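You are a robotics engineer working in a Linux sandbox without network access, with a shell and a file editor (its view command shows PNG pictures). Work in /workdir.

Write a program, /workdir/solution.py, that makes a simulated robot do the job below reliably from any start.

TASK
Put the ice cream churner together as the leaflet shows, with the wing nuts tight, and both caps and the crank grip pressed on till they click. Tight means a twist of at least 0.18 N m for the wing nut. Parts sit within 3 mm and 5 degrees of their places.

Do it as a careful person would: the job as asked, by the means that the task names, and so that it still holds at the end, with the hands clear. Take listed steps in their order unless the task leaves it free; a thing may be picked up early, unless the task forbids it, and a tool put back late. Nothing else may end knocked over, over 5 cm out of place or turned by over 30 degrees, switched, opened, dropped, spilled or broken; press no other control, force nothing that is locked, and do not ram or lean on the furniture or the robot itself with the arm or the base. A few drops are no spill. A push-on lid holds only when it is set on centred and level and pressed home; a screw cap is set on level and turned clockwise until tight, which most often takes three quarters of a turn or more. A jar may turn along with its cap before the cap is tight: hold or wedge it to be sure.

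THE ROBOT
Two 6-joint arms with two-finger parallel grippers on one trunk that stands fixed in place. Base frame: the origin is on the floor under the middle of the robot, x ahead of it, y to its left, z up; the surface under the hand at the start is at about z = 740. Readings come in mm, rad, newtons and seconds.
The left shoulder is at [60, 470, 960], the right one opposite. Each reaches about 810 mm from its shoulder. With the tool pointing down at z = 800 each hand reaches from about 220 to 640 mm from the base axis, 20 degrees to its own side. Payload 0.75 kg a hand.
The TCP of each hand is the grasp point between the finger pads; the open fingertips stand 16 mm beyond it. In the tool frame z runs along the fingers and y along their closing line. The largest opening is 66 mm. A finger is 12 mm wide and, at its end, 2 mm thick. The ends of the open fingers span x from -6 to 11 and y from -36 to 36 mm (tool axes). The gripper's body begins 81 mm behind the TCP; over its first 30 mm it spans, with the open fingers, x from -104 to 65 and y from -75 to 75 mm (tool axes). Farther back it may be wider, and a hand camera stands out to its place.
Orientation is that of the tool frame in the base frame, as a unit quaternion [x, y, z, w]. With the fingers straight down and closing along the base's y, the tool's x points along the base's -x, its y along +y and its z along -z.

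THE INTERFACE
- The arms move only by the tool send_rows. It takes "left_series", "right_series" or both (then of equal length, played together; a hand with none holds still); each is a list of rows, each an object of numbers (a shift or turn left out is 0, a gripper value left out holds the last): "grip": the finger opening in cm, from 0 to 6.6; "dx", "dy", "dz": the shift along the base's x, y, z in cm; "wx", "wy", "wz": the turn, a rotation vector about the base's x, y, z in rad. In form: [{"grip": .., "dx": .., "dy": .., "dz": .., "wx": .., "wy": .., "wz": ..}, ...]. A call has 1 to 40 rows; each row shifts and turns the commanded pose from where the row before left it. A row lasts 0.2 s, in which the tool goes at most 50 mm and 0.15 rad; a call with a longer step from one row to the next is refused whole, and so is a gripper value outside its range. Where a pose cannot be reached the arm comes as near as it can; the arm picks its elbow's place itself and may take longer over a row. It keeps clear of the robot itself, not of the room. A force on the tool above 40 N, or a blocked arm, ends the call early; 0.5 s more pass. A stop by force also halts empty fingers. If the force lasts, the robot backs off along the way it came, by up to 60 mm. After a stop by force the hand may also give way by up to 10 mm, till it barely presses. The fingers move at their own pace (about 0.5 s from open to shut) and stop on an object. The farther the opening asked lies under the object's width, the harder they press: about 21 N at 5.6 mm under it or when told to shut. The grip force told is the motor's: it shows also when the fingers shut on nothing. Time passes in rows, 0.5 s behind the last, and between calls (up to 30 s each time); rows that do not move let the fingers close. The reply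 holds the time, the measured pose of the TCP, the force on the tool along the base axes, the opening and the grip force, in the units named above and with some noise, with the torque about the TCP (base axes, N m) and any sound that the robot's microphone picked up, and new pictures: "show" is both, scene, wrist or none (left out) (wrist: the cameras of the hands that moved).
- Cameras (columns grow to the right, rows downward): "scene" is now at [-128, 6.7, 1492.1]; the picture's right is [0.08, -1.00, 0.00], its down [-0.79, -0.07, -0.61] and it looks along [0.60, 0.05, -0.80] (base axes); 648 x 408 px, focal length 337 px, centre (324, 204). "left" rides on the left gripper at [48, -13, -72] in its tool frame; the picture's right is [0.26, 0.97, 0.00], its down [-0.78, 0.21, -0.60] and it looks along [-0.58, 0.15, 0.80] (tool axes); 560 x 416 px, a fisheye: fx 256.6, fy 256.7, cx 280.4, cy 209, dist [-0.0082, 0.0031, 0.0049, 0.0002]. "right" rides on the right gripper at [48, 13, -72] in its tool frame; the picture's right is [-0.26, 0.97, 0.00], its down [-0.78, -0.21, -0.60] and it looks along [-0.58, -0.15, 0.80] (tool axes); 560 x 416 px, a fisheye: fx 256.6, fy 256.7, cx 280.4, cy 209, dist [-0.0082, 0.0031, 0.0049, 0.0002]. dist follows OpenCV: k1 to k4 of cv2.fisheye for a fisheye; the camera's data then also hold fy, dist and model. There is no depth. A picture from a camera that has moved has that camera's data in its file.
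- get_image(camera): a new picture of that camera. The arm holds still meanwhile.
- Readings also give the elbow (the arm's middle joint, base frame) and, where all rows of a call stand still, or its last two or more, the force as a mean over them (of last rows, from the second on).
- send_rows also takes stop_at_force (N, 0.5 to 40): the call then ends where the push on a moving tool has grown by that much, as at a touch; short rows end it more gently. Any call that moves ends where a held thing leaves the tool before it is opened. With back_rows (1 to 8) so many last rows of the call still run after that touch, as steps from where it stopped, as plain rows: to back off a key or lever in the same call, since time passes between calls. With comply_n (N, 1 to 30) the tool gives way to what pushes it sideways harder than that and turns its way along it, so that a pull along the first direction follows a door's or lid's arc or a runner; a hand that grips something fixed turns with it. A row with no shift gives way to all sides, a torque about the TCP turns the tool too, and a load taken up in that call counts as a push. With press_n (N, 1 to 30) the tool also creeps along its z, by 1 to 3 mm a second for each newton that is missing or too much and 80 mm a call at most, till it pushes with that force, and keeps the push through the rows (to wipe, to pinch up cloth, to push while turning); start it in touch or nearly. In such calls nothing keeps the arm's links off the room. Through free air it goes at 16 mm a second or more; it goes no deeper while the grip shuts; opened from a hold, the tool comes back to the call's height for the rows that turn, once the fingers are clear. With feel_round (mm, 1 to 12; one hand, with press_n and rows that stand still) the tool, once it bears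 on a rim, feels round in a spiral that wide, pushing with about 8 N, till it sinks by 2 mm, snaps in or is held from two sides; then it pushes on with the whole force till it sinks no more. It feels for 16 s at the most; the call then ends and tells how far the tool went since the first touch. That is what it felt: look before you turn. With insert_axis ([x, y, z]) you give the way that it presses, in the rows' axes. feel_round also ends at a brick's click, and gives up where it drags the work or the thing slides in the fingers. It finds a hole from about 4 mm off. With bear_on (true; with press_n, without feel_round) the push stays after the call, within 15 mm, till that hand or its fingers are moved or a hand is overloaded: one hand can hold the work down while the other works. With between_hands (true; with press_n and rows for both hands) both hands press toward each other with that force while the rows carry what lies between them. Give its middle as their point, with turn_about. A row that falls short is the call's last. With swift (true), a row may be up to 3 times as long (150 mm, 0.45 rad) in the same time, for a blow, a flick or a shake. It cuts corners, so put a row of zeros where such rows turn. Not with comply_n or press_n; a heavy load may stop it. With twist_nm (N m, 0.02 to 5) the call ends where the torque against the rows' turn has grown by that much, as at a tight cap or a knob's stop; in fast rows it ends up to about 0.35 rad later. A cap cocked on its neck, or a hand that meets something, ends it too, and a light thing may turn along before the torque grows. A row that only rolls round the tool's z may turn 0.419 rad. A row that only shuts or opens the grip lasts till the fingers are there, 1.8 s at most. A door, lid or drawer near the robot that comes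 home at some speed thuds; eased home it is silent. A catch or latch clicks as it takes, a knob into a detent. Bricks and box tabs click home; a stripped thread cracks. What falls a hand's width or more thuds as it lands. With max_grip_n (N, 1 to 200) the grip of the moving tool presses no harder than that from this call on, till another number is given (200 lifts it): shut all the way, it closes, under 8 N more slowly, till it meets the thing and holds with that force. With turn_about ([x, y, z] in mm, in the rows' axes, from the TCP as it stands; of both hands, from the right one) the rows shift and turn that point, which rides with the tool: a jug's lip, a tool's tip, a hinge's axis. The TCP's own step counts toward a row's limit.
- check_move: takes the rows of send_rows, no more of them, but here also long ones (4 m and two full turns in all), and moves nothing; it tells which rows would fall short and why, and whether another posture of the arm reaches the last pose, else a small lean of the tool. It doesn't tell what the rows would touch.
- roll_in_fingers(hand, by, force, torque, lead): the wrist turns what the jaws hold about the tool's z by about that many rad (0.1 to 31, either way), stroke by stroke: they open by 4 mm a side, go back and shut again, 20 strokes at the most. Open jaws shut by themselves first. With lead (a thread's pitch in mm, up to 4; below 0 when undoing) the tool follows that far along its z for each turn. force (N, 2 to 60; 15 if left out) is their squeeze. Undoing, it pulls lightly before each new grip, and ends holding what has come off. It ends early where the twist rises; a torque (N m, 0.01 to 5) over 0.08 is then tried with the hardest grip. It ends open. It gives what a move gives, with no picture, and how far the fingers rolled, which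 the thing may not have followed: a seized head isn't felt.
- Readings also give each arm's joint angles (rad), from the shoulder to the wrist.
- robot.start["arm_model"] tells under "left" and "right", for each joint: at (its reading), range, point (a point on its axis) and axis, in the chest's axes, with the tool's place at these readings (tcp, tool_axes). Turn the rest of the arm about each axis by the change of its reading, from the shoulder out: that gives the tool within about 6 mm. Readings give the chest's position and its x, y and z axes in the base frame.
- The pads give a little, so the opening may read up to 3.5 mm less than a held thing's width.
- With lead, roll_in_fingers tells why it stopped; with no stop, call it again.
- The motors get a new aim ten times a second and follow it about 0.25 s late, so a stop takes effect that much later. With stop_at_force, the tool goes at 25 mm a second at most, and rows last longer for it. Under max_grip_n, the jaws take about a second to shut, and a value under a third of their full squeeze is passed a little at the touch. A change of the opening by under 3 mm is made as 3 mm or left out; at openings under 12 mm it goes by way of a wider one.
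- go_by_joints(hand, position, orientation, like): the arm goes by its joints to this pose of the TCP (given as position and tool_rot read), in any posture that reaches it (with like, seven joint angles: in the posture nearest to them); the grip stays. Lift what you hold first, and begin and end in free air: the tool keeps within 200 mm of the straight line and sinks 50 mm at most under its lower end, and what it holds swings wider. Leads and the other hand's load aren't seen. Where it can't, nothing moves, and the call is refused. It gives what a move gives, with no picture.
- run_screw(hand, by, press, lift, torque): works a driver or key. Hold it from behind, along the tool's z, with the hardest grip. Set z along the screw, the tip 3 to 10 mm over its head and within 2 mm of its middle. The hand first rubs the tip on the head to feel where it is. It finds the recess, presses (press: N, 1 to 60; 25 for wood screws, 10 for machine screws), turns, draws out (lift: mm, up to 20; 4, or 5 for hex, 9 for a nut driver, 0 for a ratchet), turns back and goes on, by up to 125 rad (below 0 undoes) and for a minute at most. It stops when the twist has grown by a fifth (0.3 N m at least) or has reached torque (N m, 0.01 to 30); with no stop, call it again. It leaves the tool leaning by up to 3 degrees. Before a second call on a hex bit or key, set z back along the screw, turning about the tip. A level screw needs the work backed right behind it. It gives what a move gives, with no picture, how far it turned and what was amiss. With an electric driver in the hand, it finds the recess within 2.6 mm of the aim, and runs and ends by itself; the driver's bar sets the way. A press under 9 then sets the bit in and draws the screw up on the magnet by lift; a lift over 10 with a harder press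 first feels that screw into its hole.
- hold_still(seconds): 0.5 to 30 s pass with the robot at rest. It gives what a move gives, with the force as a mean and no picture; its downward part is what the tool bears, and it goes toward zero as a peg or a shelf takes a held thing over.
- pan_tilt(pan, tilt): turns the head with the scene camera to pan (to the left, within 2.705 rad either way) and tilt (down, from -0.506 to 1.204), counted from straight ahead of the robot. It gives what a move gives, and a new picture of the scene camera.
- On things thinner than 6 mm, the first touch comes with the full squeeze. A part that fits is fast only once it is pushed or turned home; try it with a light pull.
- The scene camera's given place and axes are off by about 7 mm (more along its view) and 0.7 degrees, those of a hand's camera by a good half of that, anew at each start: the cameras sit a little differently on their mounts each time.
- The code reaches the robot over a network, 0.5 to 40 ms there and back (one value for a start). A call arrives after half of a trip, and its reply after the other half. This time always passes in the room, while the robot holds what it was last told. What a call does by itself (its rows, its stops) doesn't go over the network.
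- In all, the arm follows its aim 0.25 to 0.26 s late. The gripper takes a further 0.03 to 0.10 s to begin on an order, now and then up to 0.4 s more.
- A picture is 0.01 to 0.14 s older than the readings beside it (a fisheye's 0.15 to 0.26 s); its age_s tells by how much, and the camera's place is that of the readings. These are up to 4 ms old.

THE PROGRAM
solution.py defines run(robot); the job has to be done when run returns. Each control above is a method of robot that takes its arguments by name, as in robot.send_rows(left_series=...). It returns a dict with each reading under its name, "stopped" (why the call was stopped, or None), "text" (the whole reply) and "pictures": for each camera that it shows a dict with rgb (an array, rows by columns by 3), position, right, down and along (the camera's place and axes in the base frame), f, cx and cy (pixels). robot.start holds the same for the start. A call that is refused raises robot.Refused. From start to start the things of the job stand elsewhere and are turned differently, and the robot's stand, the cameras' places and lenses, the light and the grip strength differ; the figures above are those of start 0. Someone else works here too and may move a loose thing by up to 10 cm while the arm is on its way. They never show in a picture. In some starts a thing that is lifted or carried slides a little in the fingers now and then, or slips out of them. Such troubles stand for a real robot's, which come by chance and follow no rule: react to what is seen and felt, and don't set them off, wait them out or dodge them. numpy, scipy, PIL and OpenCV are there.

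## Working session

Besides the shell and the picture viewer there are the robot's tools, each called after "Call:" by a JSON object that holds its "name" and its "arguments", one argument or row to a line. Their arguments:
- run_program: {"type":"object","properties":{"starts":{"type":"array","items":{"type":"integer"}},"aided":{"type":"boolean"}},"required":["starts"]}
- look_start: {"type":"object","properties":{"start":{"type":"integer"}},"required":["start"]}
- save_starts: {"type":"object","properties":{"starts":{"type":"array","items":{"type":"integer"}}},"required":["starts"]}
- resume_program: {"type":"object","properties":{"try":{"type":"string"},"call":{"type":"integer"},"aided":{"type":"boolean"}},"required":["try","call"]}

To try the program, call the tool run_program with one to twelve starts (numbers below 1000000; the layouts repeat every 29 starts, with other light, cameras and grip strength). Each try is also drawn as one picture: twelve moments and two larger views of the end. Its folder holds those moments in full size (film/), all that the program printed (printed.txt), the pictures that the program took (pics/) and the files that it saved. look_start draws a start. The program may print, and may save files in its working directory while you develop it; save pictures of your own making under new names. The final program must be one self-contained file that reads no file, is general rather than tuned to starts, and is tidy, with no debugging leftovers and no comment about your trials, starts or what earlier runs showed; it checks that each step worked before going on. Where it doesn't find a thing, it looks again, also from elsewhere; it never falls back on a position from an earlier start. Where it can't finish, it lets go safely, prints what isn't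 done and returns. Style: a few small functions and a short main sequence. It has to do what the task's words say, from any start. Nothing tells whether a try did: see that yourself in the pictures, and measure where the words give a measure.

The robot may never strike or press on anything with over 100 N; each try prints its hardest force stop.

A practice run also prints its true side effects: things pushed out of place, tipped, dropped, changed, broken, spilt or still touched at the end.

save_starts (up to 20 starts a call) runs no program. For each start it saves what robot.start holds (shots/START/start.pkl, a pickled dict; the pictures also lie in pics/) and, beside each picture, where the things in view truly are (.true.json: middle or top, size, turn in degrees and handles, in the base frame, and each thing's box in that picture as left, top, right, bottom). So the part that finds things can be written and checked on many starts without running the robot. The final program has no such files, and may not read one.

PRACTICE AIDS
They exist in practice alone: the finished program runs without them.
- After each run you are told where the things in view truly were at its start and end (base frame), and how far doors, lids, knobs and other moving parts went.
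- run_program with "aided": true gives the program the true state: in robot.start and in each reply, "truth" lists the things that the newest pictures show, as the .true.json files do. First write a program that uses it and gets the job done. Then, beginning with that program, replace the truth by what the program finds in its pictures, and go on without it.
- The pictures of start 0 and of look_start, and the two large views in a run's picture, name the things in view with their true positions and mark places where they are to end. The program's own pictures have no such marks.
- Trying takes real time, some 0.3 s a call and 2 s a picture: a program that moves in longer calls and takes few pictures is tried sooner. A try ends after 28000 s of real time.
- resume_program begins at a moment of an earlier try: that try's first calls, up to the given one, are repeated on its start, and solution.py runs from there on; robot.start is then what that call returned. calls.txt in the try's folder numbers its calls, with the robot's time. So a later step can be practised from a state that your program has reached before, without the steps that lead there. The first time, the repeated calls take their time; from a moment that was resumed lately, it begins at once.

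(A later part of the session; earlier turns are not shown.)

```bash
cd /workdir && cat src/things.py src/tune.py
```

```text
from fit import *
from parts import *


# ---------------------------------------------------------------- finding the parts

Kind = namedtuple("Kind", "count tint period starts lean")
KINDS = {
    "tub": Kind(1, "wood", np.pi, 8, 0), "pack": Kind(4, "blue", 2 * np.pi, 6, 0),
    "large gear": Kind(1, "brass", 2 * np.pi, 1, 0), "lid": Kind(1, "white", 0, 1, 0),
    "bridge": Kind(1, "red", 2 * np.pi, 4, 0), "can": Kind(1, "dark", 0, 1, 0),
    "dasher": Kind(1, "white", np.pi / 2, 3, 0), "small gear": Kind(1, "brass", np.pi / 2, 1, 0),
    "rest": Kind(1, "wood", np.pi, 4, 0), "grip": Kind(1, "wood", 0, 2, np.pi / 2),
    "white cap": Kind(1, "white", 0, 1, 0), "black cap": Kind(1, "dark", 0, 1, 0),
    "nut": Kind(2, "steel", np.pi, 8, 1.69)}
CELL = 4.0
GROUND = lattice((100, -800), (1000, 900), CELL)


class Thing:
    def __init__(self, kind, pose):
        self.kind, self.shape, self.pose, self.seated = kind, SHAPES[kind], pose, False

    @property
    def middle(self):
        return apply(self.pose, self.shape.middle)

    def freedom(self, shift, swing):
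        """The spread of its pose as it lies on the table."""
        loose = {"bridge": 0.5, "nut": 0.3}.get(self.kind, 0)
        spins = KINDS[self.kind].period or lean_of(self.pose) > 0.5
        spread = np.diag([shift, shift, shift * loose, swing * loose, swing * loose, swing * bool(spins)])
        return about(self.middle - self.pose[:3, 3]) @ spread[:, spread.any(0)]


def solids(things, but=None):
    return [(t.shape, t.pose) for t in things if t is not but]


def on_plan(plan, points):
    """What a plan of the ground holds at these points."""
    return sample(plan, (points[..., 1::-1] - GROUND[0, 0, ::-1]) / CELL)


class Table:
    """A plan of the table: where it is bare, and where it is open, that is clear of the leaflet."""

    def __init__(self, views):
        seen = np.sort([sample(v.colour("table") * v.clear, v.pixels(level(GROUND, TABLE))) for v in views], 0)
        self.bare = seen[-1 - len(views) // 8:].mean(0)
        bare = cv2.morphologyEx(np.uint8(self.bare > 0.4), cv2.MORPH_OPEN, np.ones((5, 5)))
        outline = max(cv2.findContours(bare, cv2.RETR_EXTERNAL, cv2.CHAIN_APPROX_SIMPLE)[0], key=cv2.contourArea)
        self.top = cv2.fillConvexPoly(bare * 0, cv2.convexHull(outline), 1)
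        hidden = (1 - bare) * (GROUND[..., 0] > 560) * np.maximum.accumulate(self.top)
        self.leaflet = cv2.morphologyEx(hidden, cv2.MORPH_OPEN, np.ones((10, 85)), borderValue=0)
        self.leaflet = np.maximum.accumulate(cv2.dilate(self.leaflet, np.ones((5, 25))) * hidden)
        self.open = cv2.erode(self.top * (1 - self.leaflet), np.ones((3, 3)))


def unexplained(view, table, things):
    """Which pixels show neither the room nor the robot nor one of these things."""
    free = view.clear * on_plan(table.open, view.on_level(lattice((0, 0), view.clear.shape, 1)[..., ::-1], TABLE))
    for thing in things:
        for solid in thing.shape.solids:
            pixels = view.pixels(apply(thing.pose, solid.ends[:, 0]))
            if abs(pixels).max() < 1500:
                cv2.fillConvexPoly(free, cv2.convexHull(np.int32(pixels)), 0)
    return np.float32(cv2.erode(free, np.ones((3, 3))))


def guesses(views, table, kind, known):
    """Poses on the table in which a thing of that kind would cover its colour, the best first."""
    shape, rng = SHAPES[kind], np.random.default_rng(0)
    body = shape.filling[:60] if kind != "can" else level(np.r_[circle(38, 12), circle(15, 4)], 114)
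    lying = turned(X, KINDS[kind].lean)
    height = TABLE - apply(lying, shape.points)[:, 2].min() + 12 * (kind == "bridge")
    lying = frame((*-apply(lying, body).mean(0)[:2], height)) @ lying
    body, outline = apply(lying, body), apply(lying, shape.points)
    ring = outline[(outline[:, :2] @ circle(1, 12).T).argmax(0)] + level(circle(7, 12), 0)
    masks = [unexplained(view, table, known) for view in views]
    layers = [np.dstack([view.colour(KINDS[kind].tint) * mask, mask]) for view, mask in zip(views, masks)]

    def paint(points):
        like, seen = sum(sample(layer, view.pixels(points)) for view, layer in zip(views, layers)).T
        return (like / (seen + 0.3 * np.sqrt(len(views)))).T

    def merit(places):
        turns, shifts = Rotation.from_rotvec(places[:, 2:] * -Z).as_matrix(), level(places[:, None, :2], 0)
        return paint(body @ turns + shifts).mean(1) * (0.1 + on_plan(table.bare, ring @ turns + shifts).mean(1))

    size = np.linalg.norm(body[:, :2], axis=1).mean()
    heat = cv2.GaussianBlur(paint(level(GROUND, body[:, 2].mean())), (0, 0), size / CELL / 2) * table.open
    peaks = np.argwhere((heat == cv2.dilate(heat, np.ones((int(size / 3) + 5,) * 2))) & (heat > 0.04))
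    found = []
    for cell in peaks[np.argsort(-heat[tuple(peaks.T)])][:8]:
        places = np.c_[GROUND[tuple(cell)] + rng.normal(0, 2 + size / 4, (300, 2)), rng.uniform(0, 7, 300)]
        places = np.repeat(places[np.argsort(-merit(places))[:10]], 20, 0) + rng.normal(0, (2, 2, 0.1), (200, 3))
        merits = merit(places)
        found.append((merits.max(), upright(*places[merits.argmax()], 0) @ lying))
    return sorted(found, key=lambda guess: -guess[0])


def best_views(views, thing, count):
    """The views that show most of the thing."""
    points = apply(thing.pose, thing.shape.filling[:30])
    shown = [sample(v.clear, v.pixels(points)).mean() ** 2 / norm(v.pose[:3, 3] - thing.middle) for v in views]
    return [views[i] for i in np.argsort(shown)[::-1][:count]]


def settle(views, thing, others, shift, swing, starts=1):
    """Fits a thing to the views, from so many turns about its middle, and tells how well it fits."""
    views, fits = best_views(views, thing, 4), []
    for angle in np.arange(starts) * (2 * np.pi if KINDS[thing.kind].lean else KINDS[thing.kind].period) / starts:
        start = Thing(thing.kind, frame(thing.middle, Z * angle) @ frame(-thing.middle) @ thing.pose)
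        fits.append(Fit(views, thing.shape, start.pose, start.freedom(shift, swing), solids(others, thing)))
    best = max(fits, key=lambda fit: fit.score)
    thing.pose, thing.score = best.pose, best.score
    return best.score


def find(views, table, kind, known):
    """One more thing of a kind, or None if the views show none."""
    options, tried = guesses(views, table, kind, known), []
    for merit, pose in options:
        if merit > 0.4 * options[0][0] and not any(thing.score > 0.52 for _, thing in tried):
            thing = Thing(kind, pose)
            tried.append((merit * settle(views, thing, known, 8, 0.25, KINDS[kind].starts) ** 3, thing))
    thing = max(tried, key=lambda pair: pair[0], default=(0, None))[1]
    return thing if thing and thing.score > 0.3 else None
from things import *
from arm import *


# ---------------------------------------------------------------- calibration

ERRORS = np.array([0.05] * 6 + [3, 3, 3, 0.006, 0.006, 0.001])
SURVEY = [(0.15, 290, 1000, 0, -0.3, 0), (0.05, 420, 1030, 0.35, 0.5, 0), (-0.45, 440, 1010, 0.35, 1.2, -0.9),
          (-0.5, 340, 980, 0, 2.5, 0), (-0.75, 520, 1040, 0.5, 0, 0), (-0.85, 450, 990, 0.35, -1.3, 1.2),
          (-1.1, 500, 980, 0.15, -0.4, 0), (-0.7, 360, 1020, 0.25, -2.4, -1.4)]
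WANDER = np.repeat([0.8, 0.003], 3)


def find_mount(arm, views):
    """Finds how the camera sits on the hand, from the edges of the open fingers."""
    plain = [View(view.picture, camera_mount(arm.side)) for view in views]
    knuckles = [(fingers(OPEN, tuple(KNUCKLE)), np.eye(4))]
    fit = Fit(plain, fingers(OPEN), np.eye(4), camera_spread(plain[0], np.eye(4), 4, 0.007), knuckles)
    arm.mount = inv(fit.pose) @ camera_mount(arm.side)


def align(view, things, shift, swing):
    """Corrects the pose of a view by the things in it."""
    group = Shape(*[Placed(solid, thing.pose) for thing in things for solid in thing.shape.solids], spacing=3)
    fit = Fit(view, group, np.eye(4), camera_spread(view, np.eye(4), shift, swing))
    view.pose = inv(fit.pose) @ view.pose


def calibrate(arms, views, things):
    """Adjusts the arms' errors, the views' poses and the things' poses to each other."""
    sizes = [12] * len(arms) + [6] * len(views) + [t.freedom(1, 1).shape[1] for t in things]
    slot = dict(zip(arms + views + things, np.split(np.eye(sum(sizes)), np.cumsum(sizes))))
    traces = [(v, t, Trace(v, t.shape, t.pose, solids(things, t), 120)) for v in views for t in things]
    for reach in (3, 3, 2, 2, 1.5, 1.2):
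        terms = [(slot[arm], np.diag(ERRORS ** -2), -arm.errors / ERRORS ** 2) for arm in arms]
        for view in views:
            rows, weights = slot[view], np.repeat([8, 0.012], 3) ** -2
            miss = gap(view.pose, View.stated(view.picture))
            if view.arm:
                side, q = view.arm.side, view.q + view.arm.offsets
                joints = about(forward(side, q)[:3, 3] - view.pose[:3, 3]) @ jacobian(side, q)
                rows = rows - np.c_[joints, about(shoulder(side) - view.pose[:3, 3])] @ slot[view.arm]
                miss = gap(view.pose, view.arm.pose(view.q) @ view.arm.mount)
                weights = WANDER ** -2 / (1 + norm(miss / WANDER) ** 2 / 25)
            terms.append((rows, np.diag(weights), weights * miss))
        for view, thing, trace in traces:
            if len(trace.index) > 11:
                trace.move_to(thing.pose)
                known, pull = trace.evidence(reach)
                depth = np.r_[thing.middle - view.pose[:3, 3], 0, 0, 0] * 0.03
                blind = np.eye(6) - np.outer(known @ depth, depth) / (depth @ known @ depth + 8)
                known, pull = blind @ known, blind @ pull
                carried = about(view.pose[:3, 3] - thing.pose[:3, 3]) @ slot[view]
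                terms.append((thing.freedom(1, 0.02) @ slot[thing] - carried, known / 8, pull / 8))
        step = np.linalg.solve(sum(rows.T @ known @ rows for rows, known, _ in terms) + np.eye(sum(sizes)) / 100,
                               sum(rows.T @ pull for rows, _, pull in terms))
        for arm in arms:
            arm.correct(arm.errors + slot[arm] @ step)
        for view in views:
            view.pose = nudged(view.pose, slot[view] @ step)
        for thing in things:
            thing.pose = nudged(thing.pose, thing.freedom(1, 0.02) @ slot[thing] @ step)


def find_all(views, table, kinds, things):
    for kind in kinds:
        while sum(thing.kind == kind for thing in things) < KINDS[kind].count:
            thing = find(views, table, kind, things)
            if not thing:
                break
            things.append(thing)
    return things


def understand(arms, scene, views):
    """Calibrates the arms by the things in their pictures, and gives the table and the things."""
    things = [t for t in find_all([scene], Table([scene]), list(KINDS)[:5], []) if t.score > 0.47]
    for arm in arms:
        find_mount(arm, [view for view in views if view.arm is arm][:3])
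    for swing in (0.05, 0.012):
        for view in views:
            view.pose = view.arm.pose(view.q) @ view.arm.mount
            align(view, things, 100 * swing + 3, swing)
        calibrate(arms, [scene] + views, things)
    for view in views:
        view.pose = view.arm.pose(view.q) @ view.arm.mount
    table = Table([scene] + views)
    things = find_all([scene] + views, table, KINDS, [])
    calibrate(arms, [scene] + views, things)
    return Table([scene] + views), things


def survey(robot, arms):
    """Looks the table over with the head and with both hands."""
    views = []
    for arm in arms:
        arm.glide(arm.home())
    scene = View(robot.pan_tilt(pan=0, tilt=0.9)["pictures"]["scene"])
    for arm in arms:
        for stance in SURVEY:
            arm.glide(arm.over(*stance))
            views.append(arm.look())
        arm.glide(arm.home())
    return understand(arms, scene, views)
```

```bash
cd /workdir && cat src/view.py src/fit.py; cat runs/018_start5/printed.txt | head -120; ls runs/018_start5 start0 start0/pics
```

```text
from shapes import *


# ---------------------------------------------------------------- pictures

TINTS = {  # log red/green, log blue/green and log green against the table top: mean and scatter
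    "table": ((0, 0, 0), (0.09, 0.07, 1.2)), "wood": ((0.66, -0.4, -0.15), (0.17, 0.15, 0.6)),
    "blue": ((-0.44, 0.38, -0.2), (0.2, 0.12, 0.6)), "red": ((1.35, -0.05, -0.7), (0.35, 0.15, 0.6)),
    "brass": ((0.42, -0.24, 0.45), (0.13, 0.08, 0.45)), "white": ((0.36, 0, 0.65), (0.13, 0.08, 0.3)),
    "steel": ((0.32, 0.03, 0.2), (0.13, 0.08, 0.7)), "dark": ((0.36, 0.02, -0.65), (0.13, 0.08, 0.35))}


class View:
    """One picture, with its lens and the pose of its camera."""

    def __init__(self, picture, pose=None):
        self.picture, self.rgb, self.likeness, self.maps = picture, picture["rgb"], {}, None
        self.focal = np.array([picture["f"], picture.get("fy", picture["f"])])
        self.centre = np.array([picture["cx"], picture["cy"]]) - 0.5
        self.dist = picture.get("dist")
        self.pose, self.arm = self.stated(picture) if pose is None else pose, None
        self.tone = cv2.GaussianBlur(np.sqrt(self.rgb.astype(np.float32) + 8), (0, 0), 0.6)
        self.clear = np.ones(self.rgb.shape[:2], np.uint8)
        if self.dist is not None:
            self.clear = cv2.circle(self.clear * 0, tuple(self.centre.astype(int)), 272, 1, -1)

    @staticmethod
    def stated(picture):
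        axes = Rotation.from_matrix(np.array([picture[k] for k in ("right", "down", "along")]).T)
        return frame(picture["position"], axes.as_matrix())

    def bend(self, angle):
        return angle * (1 + sum(k * angle ** (2 * i + 2) for i, k in enumerate(self.dist)))

    def pixels(self, points):
        p = apply(inv(self.pose), points)
        if self.dist is None:
            return p[..., :2] / np.maximum(p[..., 2:], 1e-3) * self.focal + self.centre
        side = np.maximum(np.hypot(p[..., :1], p[..., 1:2]), 1e-9)
        return p[..., :2] / side * self.bend(np.arctan2(side, p[..., 2:])) * self.focal + self.centre

    def rays(self, pixels):
        p = (np.asarray(pixels, float) - self.centre) / self.focal
        side = np.maximum(np.linalg.norm(p, axis=-1, keepdims=True), 1e-9)
        angle = np.arctan(side) if self.dist is None else side * side / self.bend(side)
        return np.concatenate([p / side * np.sin(angle), np.cos(angle)], -1) @ self.pose[:3, :3].T

    def cover(self, points, border=5):
        """Marks the outline around these points as not clear."""
        outline = cv2.convexHull(np.int32(np.round(self.pixels(points))))
        cv2.polylines(cv2.fillConvexPoly(self.clear, outline, 0), [outline], True, 0, border)
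        self.maps = None

    def colour(self, tint):
        """How much each pixel looks like that tint, from 0 to 1."""
        if tint not in self.likeness:
            red, green, blue = cv2.split(np.log(cv2.GaussianBlur(np.float32(self.rgb), (0, 0), 0.7) + 4))
            colours = np.dstack([red - green, blue - green, green])
            near = colours[(self.clear > 0) & (green > 3.7)][::7]
            top = np.array([-0.32, -0.09, 0])
            for width in (0.25, 0.15, 0.1, 0.07):
                top = np.median(np.r_[near[np.linalg.norm((near - top)[:, :2], axis=1) < width], [top]], 0)
            mean, scatter = np.float32(TINTS[tint])
            self.likeness[tint] = np.exp(-(((colours - np.float32(top) - mean) / scatter) ** 2).sum(2) / 2)
        return self.likeness[tint]

    def on_level(self, pixels, z):
        """Where these pixels meet the level plane at height z."""
        rays = self.rays(pixels)
        return self.pose[:3, 3] + rays * (z - self.pose[2, 3]) / np.minimum(rays[..., 2:], -0.02)


def sample(image, pixels):
    spots = np.float32(pixels).reshape(-1, pixels.shape[-2], 2)
    values = cv2.remap(image, spots, None, cv2.INTER_LINEAR, borderMode=cv2.BORDER_CONSTANT)
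    return values.reshape(pixels.shape[:-1] + image.shape[2:])


def visible_edges(view, shape, pose, others=(), most=500):
    """The indices of the edge points of a posed shape that the view shows."""
    eye = apply(inv(pose), view.pose[:3, 3])
    index = shape.showing(eye)
    index = index[sample(view.clear, view.pixels(apply(pose, shape.points[index]))) > 0] if len(index) else index
    index = index[::1 + len(index) // (2 * most)]
    for other, place in [(shape, pose), *others]:
        there = inv(place) @ pose
        lifted = shape.points[index] + 0.45 * unit(shape.faces[index].sum(1))
        index = index[~other.blocks(apply(there, lifted), apply(there, eye))]
    return index[::1 + len(index) // most]


def across(view, points, pieces):
    """Pixels of edge points, the directions across their edges and the pixel lengths they stand for."""
    pixels = view.pixels(points)
    along = view.pixels(points + pieces) - pixels
    return pixels, unit(along)[:, ::-1] * (1, -1), np.linalg.norm(along, axis=1)


def contrast(view, pixels, normals, reach, step=0.5):
    """How sharply the picture changes across each edge, at offsets from -reach to reach."""
    offsets = np.arange(-reach - step, reach + 1.5 * step, step)
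    line = pixels[:, None] + normals[:, None] * offsets[:, None]
    side = normals[:, None, ::-1] * (1, -1)
    tones = sum(sample(view.tone, line + side * s) for s in (-1.2, 0, 1.2)) / 3
    slope = np.linalg.norm(tones[:, 2:] - tones[:, :-2], axis=2) / (2 * step)
    return offsets[1:-1], slope * (sample(view.clear, line[:, 1:-1]) > 0)
from view import *


# ---------------------------------------------------------------- fitting shapes to pictures

BINS = 8


def edge_maps(view):
    """Edge strength by direction, at the blurs 4, 2 and 1 px."""
    if view.maps is None:
        gx, gy = (cv2.Sobel(view.tone, -1, i, 1 - i) / 8 for i in (1, 0))
        xx, xy, yy = (gx * gx).sum(2), (gx * gy).sum(2), (gy * gy).sum(2)
        strength = np.sqrt(xx + yy) + 1e-6
        layers = []
        for c, s in polar(1, np.arange(BINS) * np.pi / BINS):
            aligned = np.float32((c * c * xx + 2 * c * s * xy + s * s * yy) / strength ** 2) ** 4
            layers.append(aligned * strength ** 2 / (strength ** 2 + 0.15) * view.clear)
        sharp = np.stack(layers, -1)
        view.maps = {1: sharp - 0.5 * cv2.blur(sharp, (9, 9))}
        for blur in (2, 4):
            wide = cv2.dilate(view.maps[1], np.ones((blur + 1, blur + 1)))
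            view.maps[blur] = cv2.GaussianBlur(wide, (0, 0), blur * 0.6)
    return view.maps


class Trace:
    """The visible edge points of a posed shape, and how their pixels move with the pose."""

    def __init__(self, view, shape, pose, others=(), most=400):
        self.view, self.index = view, visible_edges(view, shape, pose, others, most)
        self.local, self.pieces = shape.points[self.index], shape.pieces[self.index]
        self.move_to(pose)

    def move_to(self, pose):
        points = apply(pose, self.local)
        self.pixels, self.normals, lengths = across(self.view, points, self.pieces @ pose[:3, :3].T)
        self.weights = np.minimum(lengths, 2 * np.median(lengths) if len(lengths) else 1)
        self.weights /= self.weights.sum() + 1e-9
        arms = points - pose[:3, 3]
        shifts = np.array([np.broadcast_to(e, arms.shape) for e in (X, Y, Z)] + [np.cross(e, arms) for e in (X, Y, Z)])
        self.motion = (self.view.pixels(points + 1e-3 * shifts) - self.pixels) / 1e-3
        self.slopes = np.einsum("knj,nj->nk", self.motion, self.normals)

    def scores(self, steps, blur):
        """How well the edges lie on the picture's after each of these steps."""
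        maps = edge_maps(self.view)[blur]
        spots = np.float32(steps) @ np.float32(self.motion.reshape(6, -1)) + np.float32(self.pixels.ravel() + 0.5)
        columns = np.clip(spots[:, 0::2], 0, maps.shape[1] - 1).astype(np.int32)
        rows = np.clip(spots[:, 1::2], 0, maps.shape[0] - 1).astype(np.int32)
        bins = np.round(np.arctan2(self.normals[:, 1], self.normals[:, 0]) * BINS / np.pi).astype(np.int32) % BINS
        return maps.take((rows * maps.shape[1] + columns) * BINS + bins) @ np.float32(self.weights)

    def misfits(self, reach):
        """For each point the offset of the nearest good edge, and the trust in it."""
        offsets, slope = contrast(self.view, self.pixels, self.normals, reach + 1)
        a, b, c = slope[:, :-2], slope[:, 1:-1], slope[:, 2:]
        places = offsets[1:-1] + 0.25 * (a - c) / np.minimum(a - 2 * b + c, -1e-6)
        trust = ((b > a) & (b >= c)) * b ** 2 / (b ** 2 + 0.1) / (1 + (2 * places / reach) ** 2) ** 2
        best = np.arange(len(trust)), trust.argmax(1)
        return places[best], trust[best]

    def evidence(self, reach):
        """What the edges tell about a step of the pose: the two sides of its normal equations."""
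        misfit, trust = self.misfits(reach)
        weighted = self.slopes.T * trust * self.weights * 300
        return weighted @ self.slopes, weighted @ misfit


def search(traces, spread, offset, rng):
    """The step within the spread that lays the edges best, by a population that narrows down."""
    stiffness = sum((t.slopes @ spread).T * t.weights @ (t.slopes @ spread) for t in traces) / len(traces)
    reach = np.sqrt(np.trace(stiffness))
    crowd = rng.standard_normal((int(np.clip(reach * 250, 600, 4000)), spread.shape[1])) * 1.2 - offset
    crowd[0] = 0
    for blur, jitter in ((4, 2.5), (4, 1.5), (2, 1.2), (2, 0.8), (1, 0.6), (1, 0.3))[0 if reach > 4 else 2:]:
        merit = sum(t.scores(crowd @ spread.T, blur) for t in traces) * 100 - ((crowd + offset) ** 2).sum(1) / 2
        best = crowd[np.argsort(-merit)[:len(crowd) // 12]]
        shape = np.linalg.cholesky(np.linalg.inv(stiffness / jitter ** 2 + 4 * np.eye(len(stiffness))))
        crowd = np.r_[best, np.repeat(best, 10, 0) + rng.standard_normal((10 * len(best), len(shape))) @ shape.T]
    return crowd[0]


class Fit:
    """The pose of a shape as one or more views show it.

    The spread says how far the guess may be off: six deviations, or the columns of a matrix.
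    """

    def __init__(self, views, shape, guess, spread, others=(), wide=True):
        views = views if isinstance(views, list) else [views]
        spread = np.diag(spread)[:, np.array(spread) > 0] if np.ndim(spread) == 1 else spread
        self.pose, self.score, self.seen, self.known = guess, 0.0, 0, np.zeros((6, 6))
        offset, rng = np.zeros(spread.shape[1]), np.random.default_rng(0)
        for reaches in ((), (), (2.5, 2), (1.5, 1.2, 1.2))[0 if wide else 2:]:
            traces = [t for t in (Trace(v, shape, self.pose, others) for v in views) if len(t.index) > 11]
            if not traces:
                return
            if not reaches:
                offset = offset + search(traces, spread, offset, rng)
                self.pose = nudged(guess, spread @ offset)
            for reach in reaches:
                offset = offset + self.refine(traces, spread, offset, reach)
                self.pose = nudged(guess, spread @ offset)
                for trace in traces:
                    trace.move_to(self.pose)
        self.score = np.mean([t.misfits(2.0)[1] @ t.weights for t in traces])
        self.seen, self.strain = sum(len(t.index) for t in traces), norm(offset)

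    def refine(self, traces, spread, offset, reach):
        self.known, pull = map(sum, zip(*(trace.evidence(reach) for trace in traces)))
        return np.linalg.solve(spread.T @ self.known @ spread + np.eye(len(offset)), spread.T @ pull - offset)


def camera_spread(view, pose, shift, swing):
    """The spread of a thing's seeming pose when the camera's own is unsure."""
    arm = pose[:3, 3] - view.pose[:3, 3]
    return np.array([np.r_[e * shift, 0, 0, 0] for e in (X, Y, Z)]
                    + [np.r_[np.cross(e, arm), e] * swing for e in (X, Y, Z)]).T
saved s call 39
site [260.  40.] 0.25 []
drag 10 0 0.12
  see tub 0.57 [ 0.98 -0.7   0.64 -0.16 -0.08  0.05]
  shut 7.5 9 [ 0.79  0.53 -1.28] None
  dragged None [ 6.78  3.15 -0.43  0.   -0.    0.02]
  see tub 0.56 [ 2.46  1.08  0.49 -0.12 -0.06  1.93]
site [271.29  44.4 ] 0.31 []
saved tub call 51
carry pack left 0.21 [464.14 278.33 789.5 ]
  see pack 0.71 [-0.08 -0.68 -0.21 -0.1  -0.01  0.24]
  shut 21.4 21 [-0.39 -0.52 -0.23] None
  hold 0.73 [-0.21 -0.44  0.48 -0.56 -0.07  0.15]
  hold 0.72 [-0.1   0.04  0.04 -0.03  0.06  0.01]
  hold 0.78 [ 0.36  0.09  0.06  0.14 -0.22 -0.09]
  see tub 0.69 [-0.85 -0.28  0.16 -0.04 -0.03 -0.14]
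  hold 0.76 [-0.1   0.13 -0.08  0.09  0.05  0.01]
  over [-0.66 -0.04 -0.01] None
  in [-0.84 -1.81  3.57] None [-0.1, -0.6, 10.2]
  hold 0.56 [ 4.97 -4.59  4.12 -2.62 -3.06 -0.11]
  see pack 0.72 [-1.68 -1.55  2.75 -0.07  0.03  0.18]
saved pack0 call 77
carry pack left 0.21 [509.28 515.82 789.5 ]
  see pack 0.71 [ 0.19  0.95 -0.86 -0.02  0.08 -0.34]
  shut 21.4 21 [0.77 0.07 1.55] None
  hold 0.67 [ 0.53 -0.44 -0.28 -0.33 -0.16 -0.1 ]
  hold 0.69 [ 0.19  0.03  0.18  0.02 -0.06  0.23]
  hold 0.65 [-0.11  0.09  0.07  0.05  0.04 -0.01]
  see tub 0.65 [-0.03  0.87 -0.38  0.04 -0.02 -0.05]
  hold 0.67 [-0.02  0.05 -0.16  0.05  0.05 -0.01]
  over [-0.04 -0.7  -0.19] None
  in [ 0.39 -1.25  3.18] None [1.5, 0.0, 9.9]
  hold 0.72 [-0.86  1.1  -0.28  0.66  0.44 -0.24]
  see pack 0.67 [ 0.62 -1.16  2.19  0.01  0.01  0.05]
saved pack1 call 105
carry pack left 0.26 [551.99 397.64 789.5 ]
  see pack 0.68 [ 0.51  0.42 -0.58  0.06  0.07 -0.56]
  shut 21.4 21 [-0.4  -0.73  0.71] None
  hold 0.66 [ 0.02 -0.31 -0.06 -0.51  0.1  -0.16]
  hold 0.69 [ 0.27  0.06  0.    0.07 -0.02 -0.21]
  hold 0.64 [ 0.06 -0.31 -0.21 -0.14 -0.01 -0.09]
  see tub 0.63 [-0.46 -0.31  0.08  0.01  0.03  0.08]
  hold 0.68 [-0.02  0.14  0.04  0.05 -0.06  0.09]
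  over [-0.32 -0.6   0.36] None
  in [ 0.55 -0.75  2.86] None [0.5, -0.4, 5.1]
  hold 0.62 [-0.21 -0.46 -0.26 -0.26  0.24 -0.23]
  see pack 0.7 [ 0.67 -1.02  2.48  0.06  0.06 -0.32]
saved pack2 call 130
carry pack left 0.27 [356.91 564.13 789.5 ]
  see pack 0.7 [ 0.82  1.22 -0.31  0.08  0.07 -0.17]
  shut 21.4 21 [ 0.11 -0.67  0.45] None
  hold 0.66 [-0.32 -0.45  0.71  0.47  0.54  1.07]
  hold 0.72 [-0.06 -0.24 -0.03 -0.13  0.02  0.05]
  see tub 0.7 [-0.11  0.52 -0.05  0.05  0.02  0.05]
  hold 0.74 [ 0.23  0.11 -0.04  0.08 -0.16  0.02]
  over [-0.51  0.56 -0.39] None
  in [ 0.32 -1.68  3.61] None [0.5, 0.0, 6.9]
  hold 0.61 [-0.92  1.84  0.99  1.12  0.57 -0.02]
  see pack 0.71 [ 0.72 -1.14  2.89  0.09  0.01 -0.48]
saved pack3 call 156
carry can left 0.22 [391.25 442.88 797.5 ]
  see can 0.66 [ 0.76  0.55  0.26 -0.02  0.03 -0.  ]
  shut 2.0 2 [ 0.97  0.17 -1.39] None
  hold 0.56 [ 1.03 -0.82 -1.45 -0.31  0.17  0.83]
  hold 0.78 [-0.58  1.09  1.17  0.23  0.19  1.07]
  hold 0.77 [ 0.17 -0.18  0.05 -0.11 -0.08 -0.08]
  see tub 0.58 [-0.16 -0.8   0.45 -0.02  0.02 -0.22]
  hold 0.75 [-0.12  0.15 -0.18  0.12  0.05  0.48]
  over [ 0.    0.34 -0.74] None
  in [ 0.03 -0.86  3.67] None [-1.1, 2.7, 10.6]
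  hold 0.7 [ 0.34  0.1   0.09  0.05 -0.19 -0.58]
  see can 0.53 [ 0.09 -1.63  1.62 -0.08  0.05  0.  ]
saved can4 call 184
runs/018_start5:
calls.txt
can4.state
film
film.png
pack0.state
pack1.state
pack2.state
pack3.state
pics
printed.txt
s.state
solution.py
tub.state

start0:
pics

start0/pics:
000_left.json
000_left.png
000_right.json
000_right.png
000_scene.json
000_scene.png
```

View /workdir/start0/pics/000_scene.png

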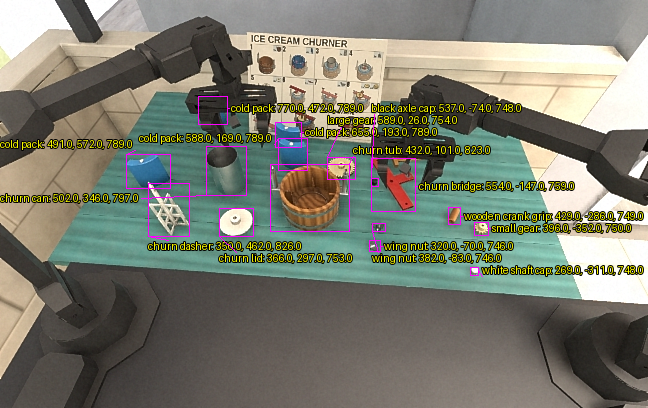

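```bash
cd /workdir && ls; ls runs; ls runs/018_start5/pics | tail -12; cat shots/0/pics/000_scene.true.json | head -c 3500; cat calib.py | head -60
```

```text
__pycache__
c1.py
c10.py
c2.py
c3.py
c4.py
c5.py
c6.py
c7.py
c8.py
c9.py
calib.py
dev.py
dev2.py
devlib.py
kin.py
layouts.py
mdl.py
mont.py
p1.py
p2.py
p3.py
pics
plt.py
runs
shots
solution.py
src
start0
surv.py
t1.py
t2.py
t3.py
t4.py
t5.py
t6.py
t7.py
t8.py
tab.py
tmp
tru.py
undist.py
002_start1
004_start0
005_start0
006_start5
007_start5
008_start5
009_start34
009_start5
010_start0
011_start0
012_start0
013_start0
014_start0
015_start0
015_start1
015_start10
015_start11
015_start13
015_start2
015_start3
015_start4
015_start6
015_start7
015_start8
015_start9
016_start13
017_start5
018_start5
199_left.json
199_left.png
203_left.json
203_left.png
205_left.json
205_left.png
207_left.json
207_left.png
215_left.json
215_left.png
219_left.json
219_left.png
{"time_s": 0.0, "things": [{"name": "churn tub", "centre": [432.0, 101.0, 823.0], "size": [200.0, 156.0, 166.0], "yaw": -90.0, "tilt": 0, "foot_top_z": [740.0, 906.0], "box": [270, 164, 349, 231]}, {"name": "cold pack", "centre": [655.0, 193.0, 789.0], "size": [31.0, 84.0, 99.0], "yaw": 162.0, "tilt": 0, "foot_top_z": [740.0, 839.0], "box": [275, 122, 301, 147]}, {"name": "cold pack", "centre": [770.0, 472.0, 789.0], "size": [31.0, 84.0, 99.0], "yaw": -169.0, "tilt": 0, "foot_top_z": [740.0, 839.0], "box": [198, 96, 227, 124]}, {"name": "cold pack", "centre": [491.0, 572.0, 789.0], "size": [31.0, 84.0, 99.0], "yaw": -153.0, "tilt": 0, "foot_top_z": [740.0, 839.0], "box": [126, 154, 170, 188]}, {"name": "cold pack", "centre": [588.0, 169.0, 789.0], "size": [31.0, 84.0, 99.0], "yaw": 170.0, "tilt": 0, "foot_top_z": [740.0, 839.0], "box": [278, 138, 307, 170]}, {"name":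 "churn can", "centre": [502.0, 346.0, 797.0], "size": [84.0, 84.0, 115.0], "yaw": -82.0, "tilt": 0, "foot_top_z": [740.0, 855.0], "box": [206, 146, 246, 195]}, {"name": "churn dasher", "centre": [350.0, 462.0, 826.0], "size": [76.0, 76.0, 172.0], "yaw": 91.0, "tilt": 0, "foot_top_z": [740.0, 912.0], "box": [148, 183, 189, 236]}, {"name": "churn lid", "centre": [366.0, 297.0, 753.0], "size": [88.0, 88.0, 26.0], "yaw": 64.0, "tilt": 0, "foot_top_z": [740.0, 766.0], "box": [219, 208, 253, 236]}, {"name": "churn bridge", "centre": [554.0, -147.0, 759.0], "size": [206.0, 87.0, 38.0], "yaw": 25.0, "tilt": 0, "foot_top_z": [740.0, 778.0], "box": [371, 158, 415, 211]}, {"name": "small gear", "centre": [396.0, -352.0, 750.0], "size": [34.0, 34.0, 20.0], "yaw": -146.0, "tilt": 0, "foot_top_z": [740.0, 760.0], "box": [474, 222, 488, 235]}, {"name": "large gear", "centre": [589.0, 26.0, 754.0], "size": [84.0, 84.0, 28.0], "yaw": -114.0, "tilt": 0, "foot_top_z": [740.0, 768.0], "box": [327, 157, 355, 179]}, {"name": "wing nut", "centre": [320.0, -70.0, 746.0], "size": [34.0, 15.0, 20.0], "yaw": 26.0, "tilt": 97, "foot_top_z": [738.0, 755.0], "box": [369, 240, 380, 251]}, {"name": "wing nut", "centre": [382.0, -83.0, 746.0], "size": [34.0, 15.0, 20.0], "yaw": 90.0, "tilt": 97, "foot_top_z": [738.0, 755.0], "box": [372, 223, 385, 231]}, {"name": "white shaft cap", "centre": [269.0, -311.0, 748.0], "size": [15.0, 15.0, 16.0], "yaw": 175.0, "tilt": 0, "foot_top_z": [740.0, 756.0], "box": [470, 267, 478, 275]}, {"name": "black axle cap", "centre": [537.0, -74.0, 748.0], "size": [18.0, 18.0, 16.0], "yaw": -143.0, "tilt": 0, "foot_top_z": [740.0, 756.0], "box": [371, 178, 378, 186]}, {"name": "wooden crank grip", "centre": [429.0, -286.0, 749.0], "size": [19.0, 19.0, 45.0], "yaw": 154.0, "tilt":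 90, "foot_top_z": [740.0, 759.0], "box": [448, 207, 460, 224]}]}"""dev: fit model parameters and poses over several pictures"""
import sys; sys.path.insert(0,'/workdir/src')
from fit import *
import json, pickle
from scipy.optimize import least_squares
np.set_printoptions(precision=2,suppress=True,linewidth=170)
def load(f):
    c=json.load(open(f+'.json')); c['rgb']=cv2.imread(f+'.png')[...,::-1].copy(); v=View(c); v.name=f
    return v
def mask_dark(v):
    g=v.rgb.astype(int); m=((g.max(2)<85)&(g.max(2)-g.min(2)<14)).astype(np.uint8)
    m=cv2.morphologyEx(m,cv2.MORPH_OPEN,np.ones((3,3)))
    n,l=cv2.connectedComponents(m); keep=np.isin(l,[i for i in set(l[330:,:].ravel()) if i])
    v.clear[cv2.dilate(keep.astype(np.uint8),np.ones((7,7)))>0]=0
def draw(v,items,scale=3,crop=True,pad=15,size=None):
    pts=[v.pixels(apply(p,s.points[visible_edges(v,s,p,[o for o in items if o[0] is not s],3000)])) for s,p in items]
    A=np.concatenate(pts)
    if crop and len(A):
        c=(A.min(0)+A.max(0))/2; r=(A.max(0)-A.min(0)).max()/2+pad; lo=c-r
        size=size or int(2*r*scale); scale=size/(2*r); wh=(size,size)
    else: lo=np.zeros(2); wh=(int(v.rgb.shape[1]*scale),int(v.rgb.shape[0]*scale))
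    M=np.array([[scale,0,-lo[0]*scale],[0,scale,-lo[1]*scale]])
    im=cv2.warpAffine(v.rgb[...,::-1].copy(),M,wh,flags=cv2.INTER_CUBIC)
    for P,col in zip(pts,[(255,0,255),(0,255,255),(0,255,0),(255,255,0),(0,0,255)]*5):
        for p in P: cv2.circle(im,tuple(np.round((p-lo)*scale*16).astype(int)),14,col,-1,cv2.LINE_AA,4)
    return im
def sheet(ims,out='tmp/a.png',cols=3):
    h=max(i.shape[0] for i in ims);w=max(i.shape[1] for i in ims)
    M=np.zeros(((len(ims)+cols-1)//cols*h,cols*w,3),np.uint8)
    for k,i in enumerate(ims):
        r,c=divmod(k,cols);M[r*h:r*h+i.shape[0],c*w:c*w+i.shape[1]]=i
    cv2.imwrite('/workdir/'+out,M)
def matches(v,shape,pose,reach,most=900):
    idx=visible_edges(v,shape,pose,(),most)
    px,n,l=across(v,apply(pose,shape.points[idx]),shape.pieces[idx]@pose[:3,:3].T)
    off,g=contrast(v,px,n,reach+1,0.25)
    peak=(g[:,1:-1]>g[:,:-2])&(g[:,1:-1]>=g[:,2:])&(g[:,1:-1]>0.15)
    sc=peak*np.minimum(g[:,1:-1],1.0)**.7*np.exp(-0.5*(off[1:-1]/(reach*.6))**2)
    k=sc.argmax(1)+1; ok=sc.max(1)>0.03; i=np.arange(len(k))
    a,b,c=g[i,k-1],g[i,k],g[i,k+1]; d=off[k]+0.25*0.5*(a-c)/np.minimum(a-2*b+c,-1e-6)
    return idx[ok],(px+n*d[:,None])[ok],n[ok],np.sqrt(np.minimum(b,1.0))[ok]
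def bundle(build,par,free,views,poses,reaches=(8,5,3,2,1.5,1.5),prior=(30,30,30,.1,.1,.1),psig=3.):
    par=dict(par); poses=list(poses); p0=list(poses); prior=np.array(prior)
    for reach in reaches:
        sh=build(**par); M=[matches(v,sh,p,reach) for v,p in zip(views,poses)]
        D=[]
        for k in free:
            s2=build(**{**par,k:par[k]+1e-2}); D.append((s2.ends-sh.ends)/1e-2)
        D=np.array(D).reshape(len(free),*sh.ends.shape)
        def res(x):
            E=sh.ends+np.tensordot(x[:len(free)],D,1); out=[]
            for j,(v,p,(idx,t,n,w)) in enumerate(zip(views,poses,M)):
                e=sh.edge[idx]; P=E[e,0]+(E[e,1]-E[e,0])*sh.share[idx,None]
                q=nudged(p,x[len(free)+6*j:][:6])
                out.append(((v.pixels(apply(q,P))-t)*n).sum(1)*w); out.append(gap(p0[j],q)/prior)
            return np.concatenate(out+[x[:len(free)]/psig])
        r=least_squares(res,np.zeros(len(free)+6*len(views)),loss='cauchy',f_scale=reach/4,x_scale='jac',max_nfev=12)
        for i,k in enumerate(free): par[k]+=r.x[i]
        poses=[nudged(p,r.x[len(free)+6*j:][:6]) for j,p in enumerate(poses)]
    print('med res',np.median(np.abs(r.fun)),{k:round(float(par[k]),2) for k in free})
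```

```bash
cd /workdir && ls tmp pics runs/008_start5/pics runs/006_start5/pics runs/007_start5/pics | head -150; cat mont.py; sed -n 60,100p calib.py
```

```text
pics:

runs/006_start5/pics:
000_left.json
000_left.png
000_right.json
000_right.png
000_scene.json
000_scene.png
007_left.json
007_left.png

runs/007_start5/pics:
000_left.json
000_left.png
000_right.json
000_right.png
000_scene.json
000_scene.png

runs/008_start5/pics:
000_left.json
000_left.png
000_right.json
000_right.png
000_scene.json
000_scene.png
002_scene.json
002_scene.png
008_right.json
008_right.png
011_right.json
011_right.png
015_right.json
015_right.png
018_right.json
018_right.png
024_right.json
024_right.png
028_right.json
028_right.png
032_right.json
032_right.png
036_right.json
036_right.png
041_right.json
041_right.png
045_right.json
045_right.png
048_right.json
048_right.png
052_right.json
052_right.png
058_right.json
058_right.png
061_right.json
061_right.png
065_right.json
065_right.png
068_right.json
068_right.png
074_right.json
074_right.png
078_right.json
078_right.png
081_right.json
081_right.png
085_right.json
085_right.png
090_right.json
090_right.png
094_right.json
094_right.png
097_right.json
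097_right.png
101_right.json
101_right.png
104_right.json
104_right.png
110_right.json
110_right.png
118_left.json
118_left.png
121_left.json
121_left.png
126_left.json
126_left.png
129_left.json
129_left.png
135_left.json
135_left.png
140_left.json
140_left.png
144_left.json
144_left.png
149_left.json
149_left.png
153_left.json
153_left.png
158_left.json
158_left.png
164_left.json
164_left.png
168_left.json
168_left.png
173_left.json
173_left.png
176_left.json
176_left.png
182_left.json
182_left.png
185_left.json
185_left.png
189_left.json
189_left.png
194_left.json
194_left.png

tmp:
a.png
b.png
cams.pkl
o1
o2
tour.pkl
tubfit.pkl
w0.pkl
w1.pkl
w10.pkl
w11.pkl
w13.pkl
w2.pkl
w3.pkl
w4.pkl
w6.pkl
w7.pkl
w8.pkl
w9.pkl
import sys,cv2,numpy as np
# usage: mont.py out cols scale files...
out,cols,sc=sys.argv[1],int(sys.argv[2]),float(sys.argv[3])
ims=[cv2.imread(f) for f in sys.argv[4:]]
h=max(i.shape[0] for i in ims);w=max(i.shape[1] for i in ims)
rows=(len(ims)+cols-1)//cols
M=np.zeros((rows*h,cols*w,3),np.uint8)
for k,i in enumerate(ims):
    r,c=divmod(k,cols);M[r*h:r*h+i.shape[0],c*w:c*w+i.shape[1]]=i
    cv2.putText(M,sys.argv[4+k][-22:-4],(c*w+4,r*h+14),0,0.45,(0,255,255),1)
cv2.imwrite(out,cv2.resize(M,None,fx=sc,fy=sc,interpolation=cv2.INTER_CUBIC if sc>1 else cv2.INTER_AREA))
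    print('med res',np.median(np.abs(r.fun)),{k:round(float(par[k]),2) for k in free})
    return par,poses
import inspect
def defaults(f): return {k:p.default for k,p in inspect.signature(f).parameters.items()}
DEG=np.array([1,1,1,57.3,57.3,57.3])
```

```bash
cd /workdir && cat undist.py; python3 mont.py tmp/a.png 2 1 runs/008_start5/pics/110_right.png runs/008_start5/pics/194_left.png runs/008_start5/pics/189_left.png runs/018_start5/pics/219_left.png
```

```text
import sys,cv2,numpy as np,json
def persp(f,look=None,up=(0,0,1),F=600,W=900,H=700):
    c=json.load(open(f[:-4]+'.json')); im=cv2.imread(f)
    R=np.array([c['right'],c['down'],c['along']]); P=np.array(c['position'])
    a=np.array(look)-P; a/=np.linalg.norm(a); r=np.cross(a,up); r/=np.linalg.norm(r); d=np.cross(a,r)
    u,v=np.meshgrid(np.arange(W)-W/2,np.arange(H)-H/2)
    D=(a+u[...,None]/F*r+v[...,None]/F*d)@R.T
    if 'dist' in c:
        th=np.arctan2(np.hypot(D[...,0],D[...,1]),D[...,2]);k=c['dist']
        td=th*(1+k[0]*th**2+k[1]*th**4+k[2]*th**6+k[3]*th**8); s=td/np.hypot(D[...,0],D[...,1]).clip(1e-9)
        x=c['cx']+c['f']*D[...,0]*s;y=c['cy']+c['fy']*D[...,1]*s
    else:
        x=c['cx']+c['f']*D[...,0]/D[...,2];y=c['cy']+c['f']*D[...,1]/D[...,2]
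    return cv2.remap(im,x.astype('f4'),y.astype('f4'),cv2.INTER_CUBIC)
```

View /workdir/tmp/a.png

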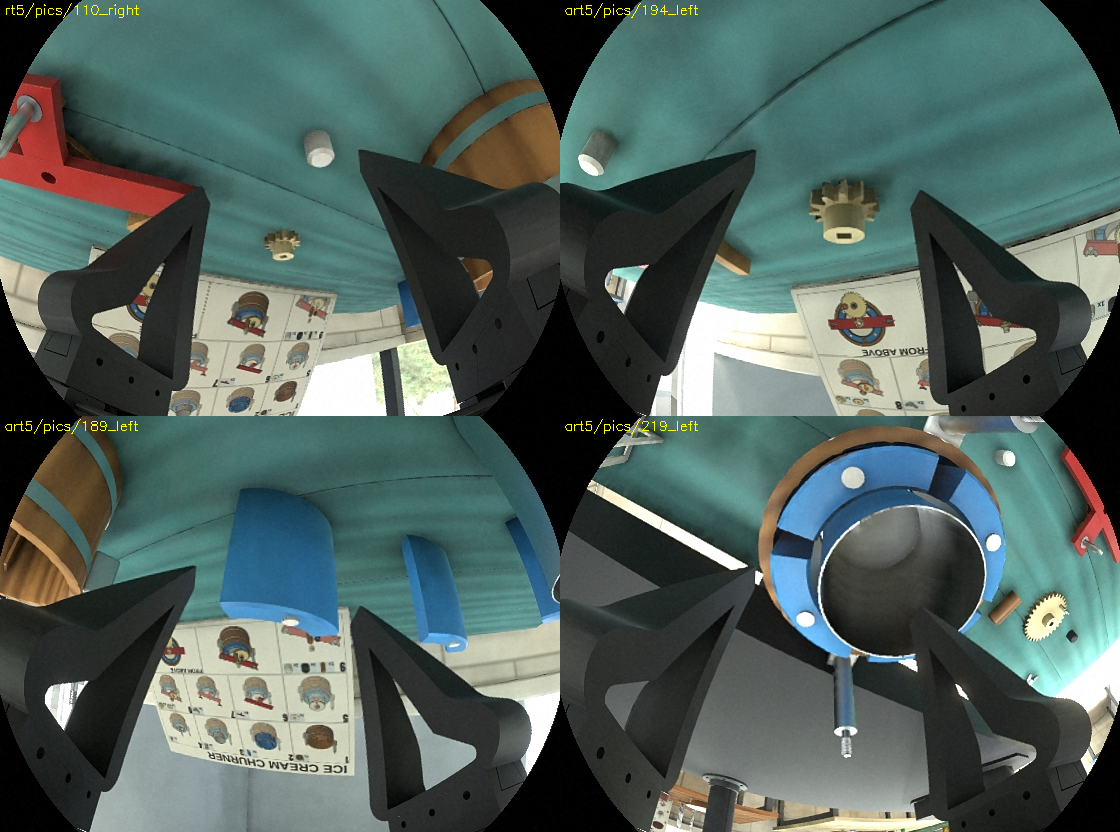

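```bash
cd /workdir && cat > crop.py <<'E'
import sys,cv2,numpy as np
# crop.py out cols scale file:x0,y0,x1,y1 ...
ims=[]
for a in sys.argv[4:]:
    f,_,b=a.partition(':'); im=cv2.imread(f)
    if b: x0,y0,x1,y1=map(int,b.split(',')); im=im[y0:y1,x0:x1]
    s=float(sys.argv[3]); im=cv2.resize(im,None,fx=s,fy=s,interpolation=cv2.INTER_CUBIC if s>1 else cv2.INTER_AREA)
    cv2.putText(im,f.split('/')[-1][:-4],(4,14),0,0.45,(0,255,255),1); ims.append(im)
cols=int(sys.argv[2]);h=max(i.shape[0] for i in ims);w=max(i.shape[1] for i in ims)
M=np.zeros(((len(ims)+cols-1)//cols*h,cols*w,3),np.uint8)
for k,i in enumerate(ims):
    r,c=divmod(k,cols);M[r*h:r*h+i.shape[0],c*w:c*w+i.shape[1]]=i
cv2.imwrite(sys.argv[1],M)
E
P=runs/008_start5/pics; python3 crop.py tmp/a.png 4 0.6 $P/118_left.png $P/121_left.png $P/126_left.png $P/129_left.png $P/135_left.png $P/140_left.png $P/144_left.png $P/149_left.png $P/153_left.png $P/158_left.png $P/164_left.png $P/168_left.png $P/173_left.png $P/176_left.png $P/182_left.png $P/185_left.png
```

```text
(no output)
```

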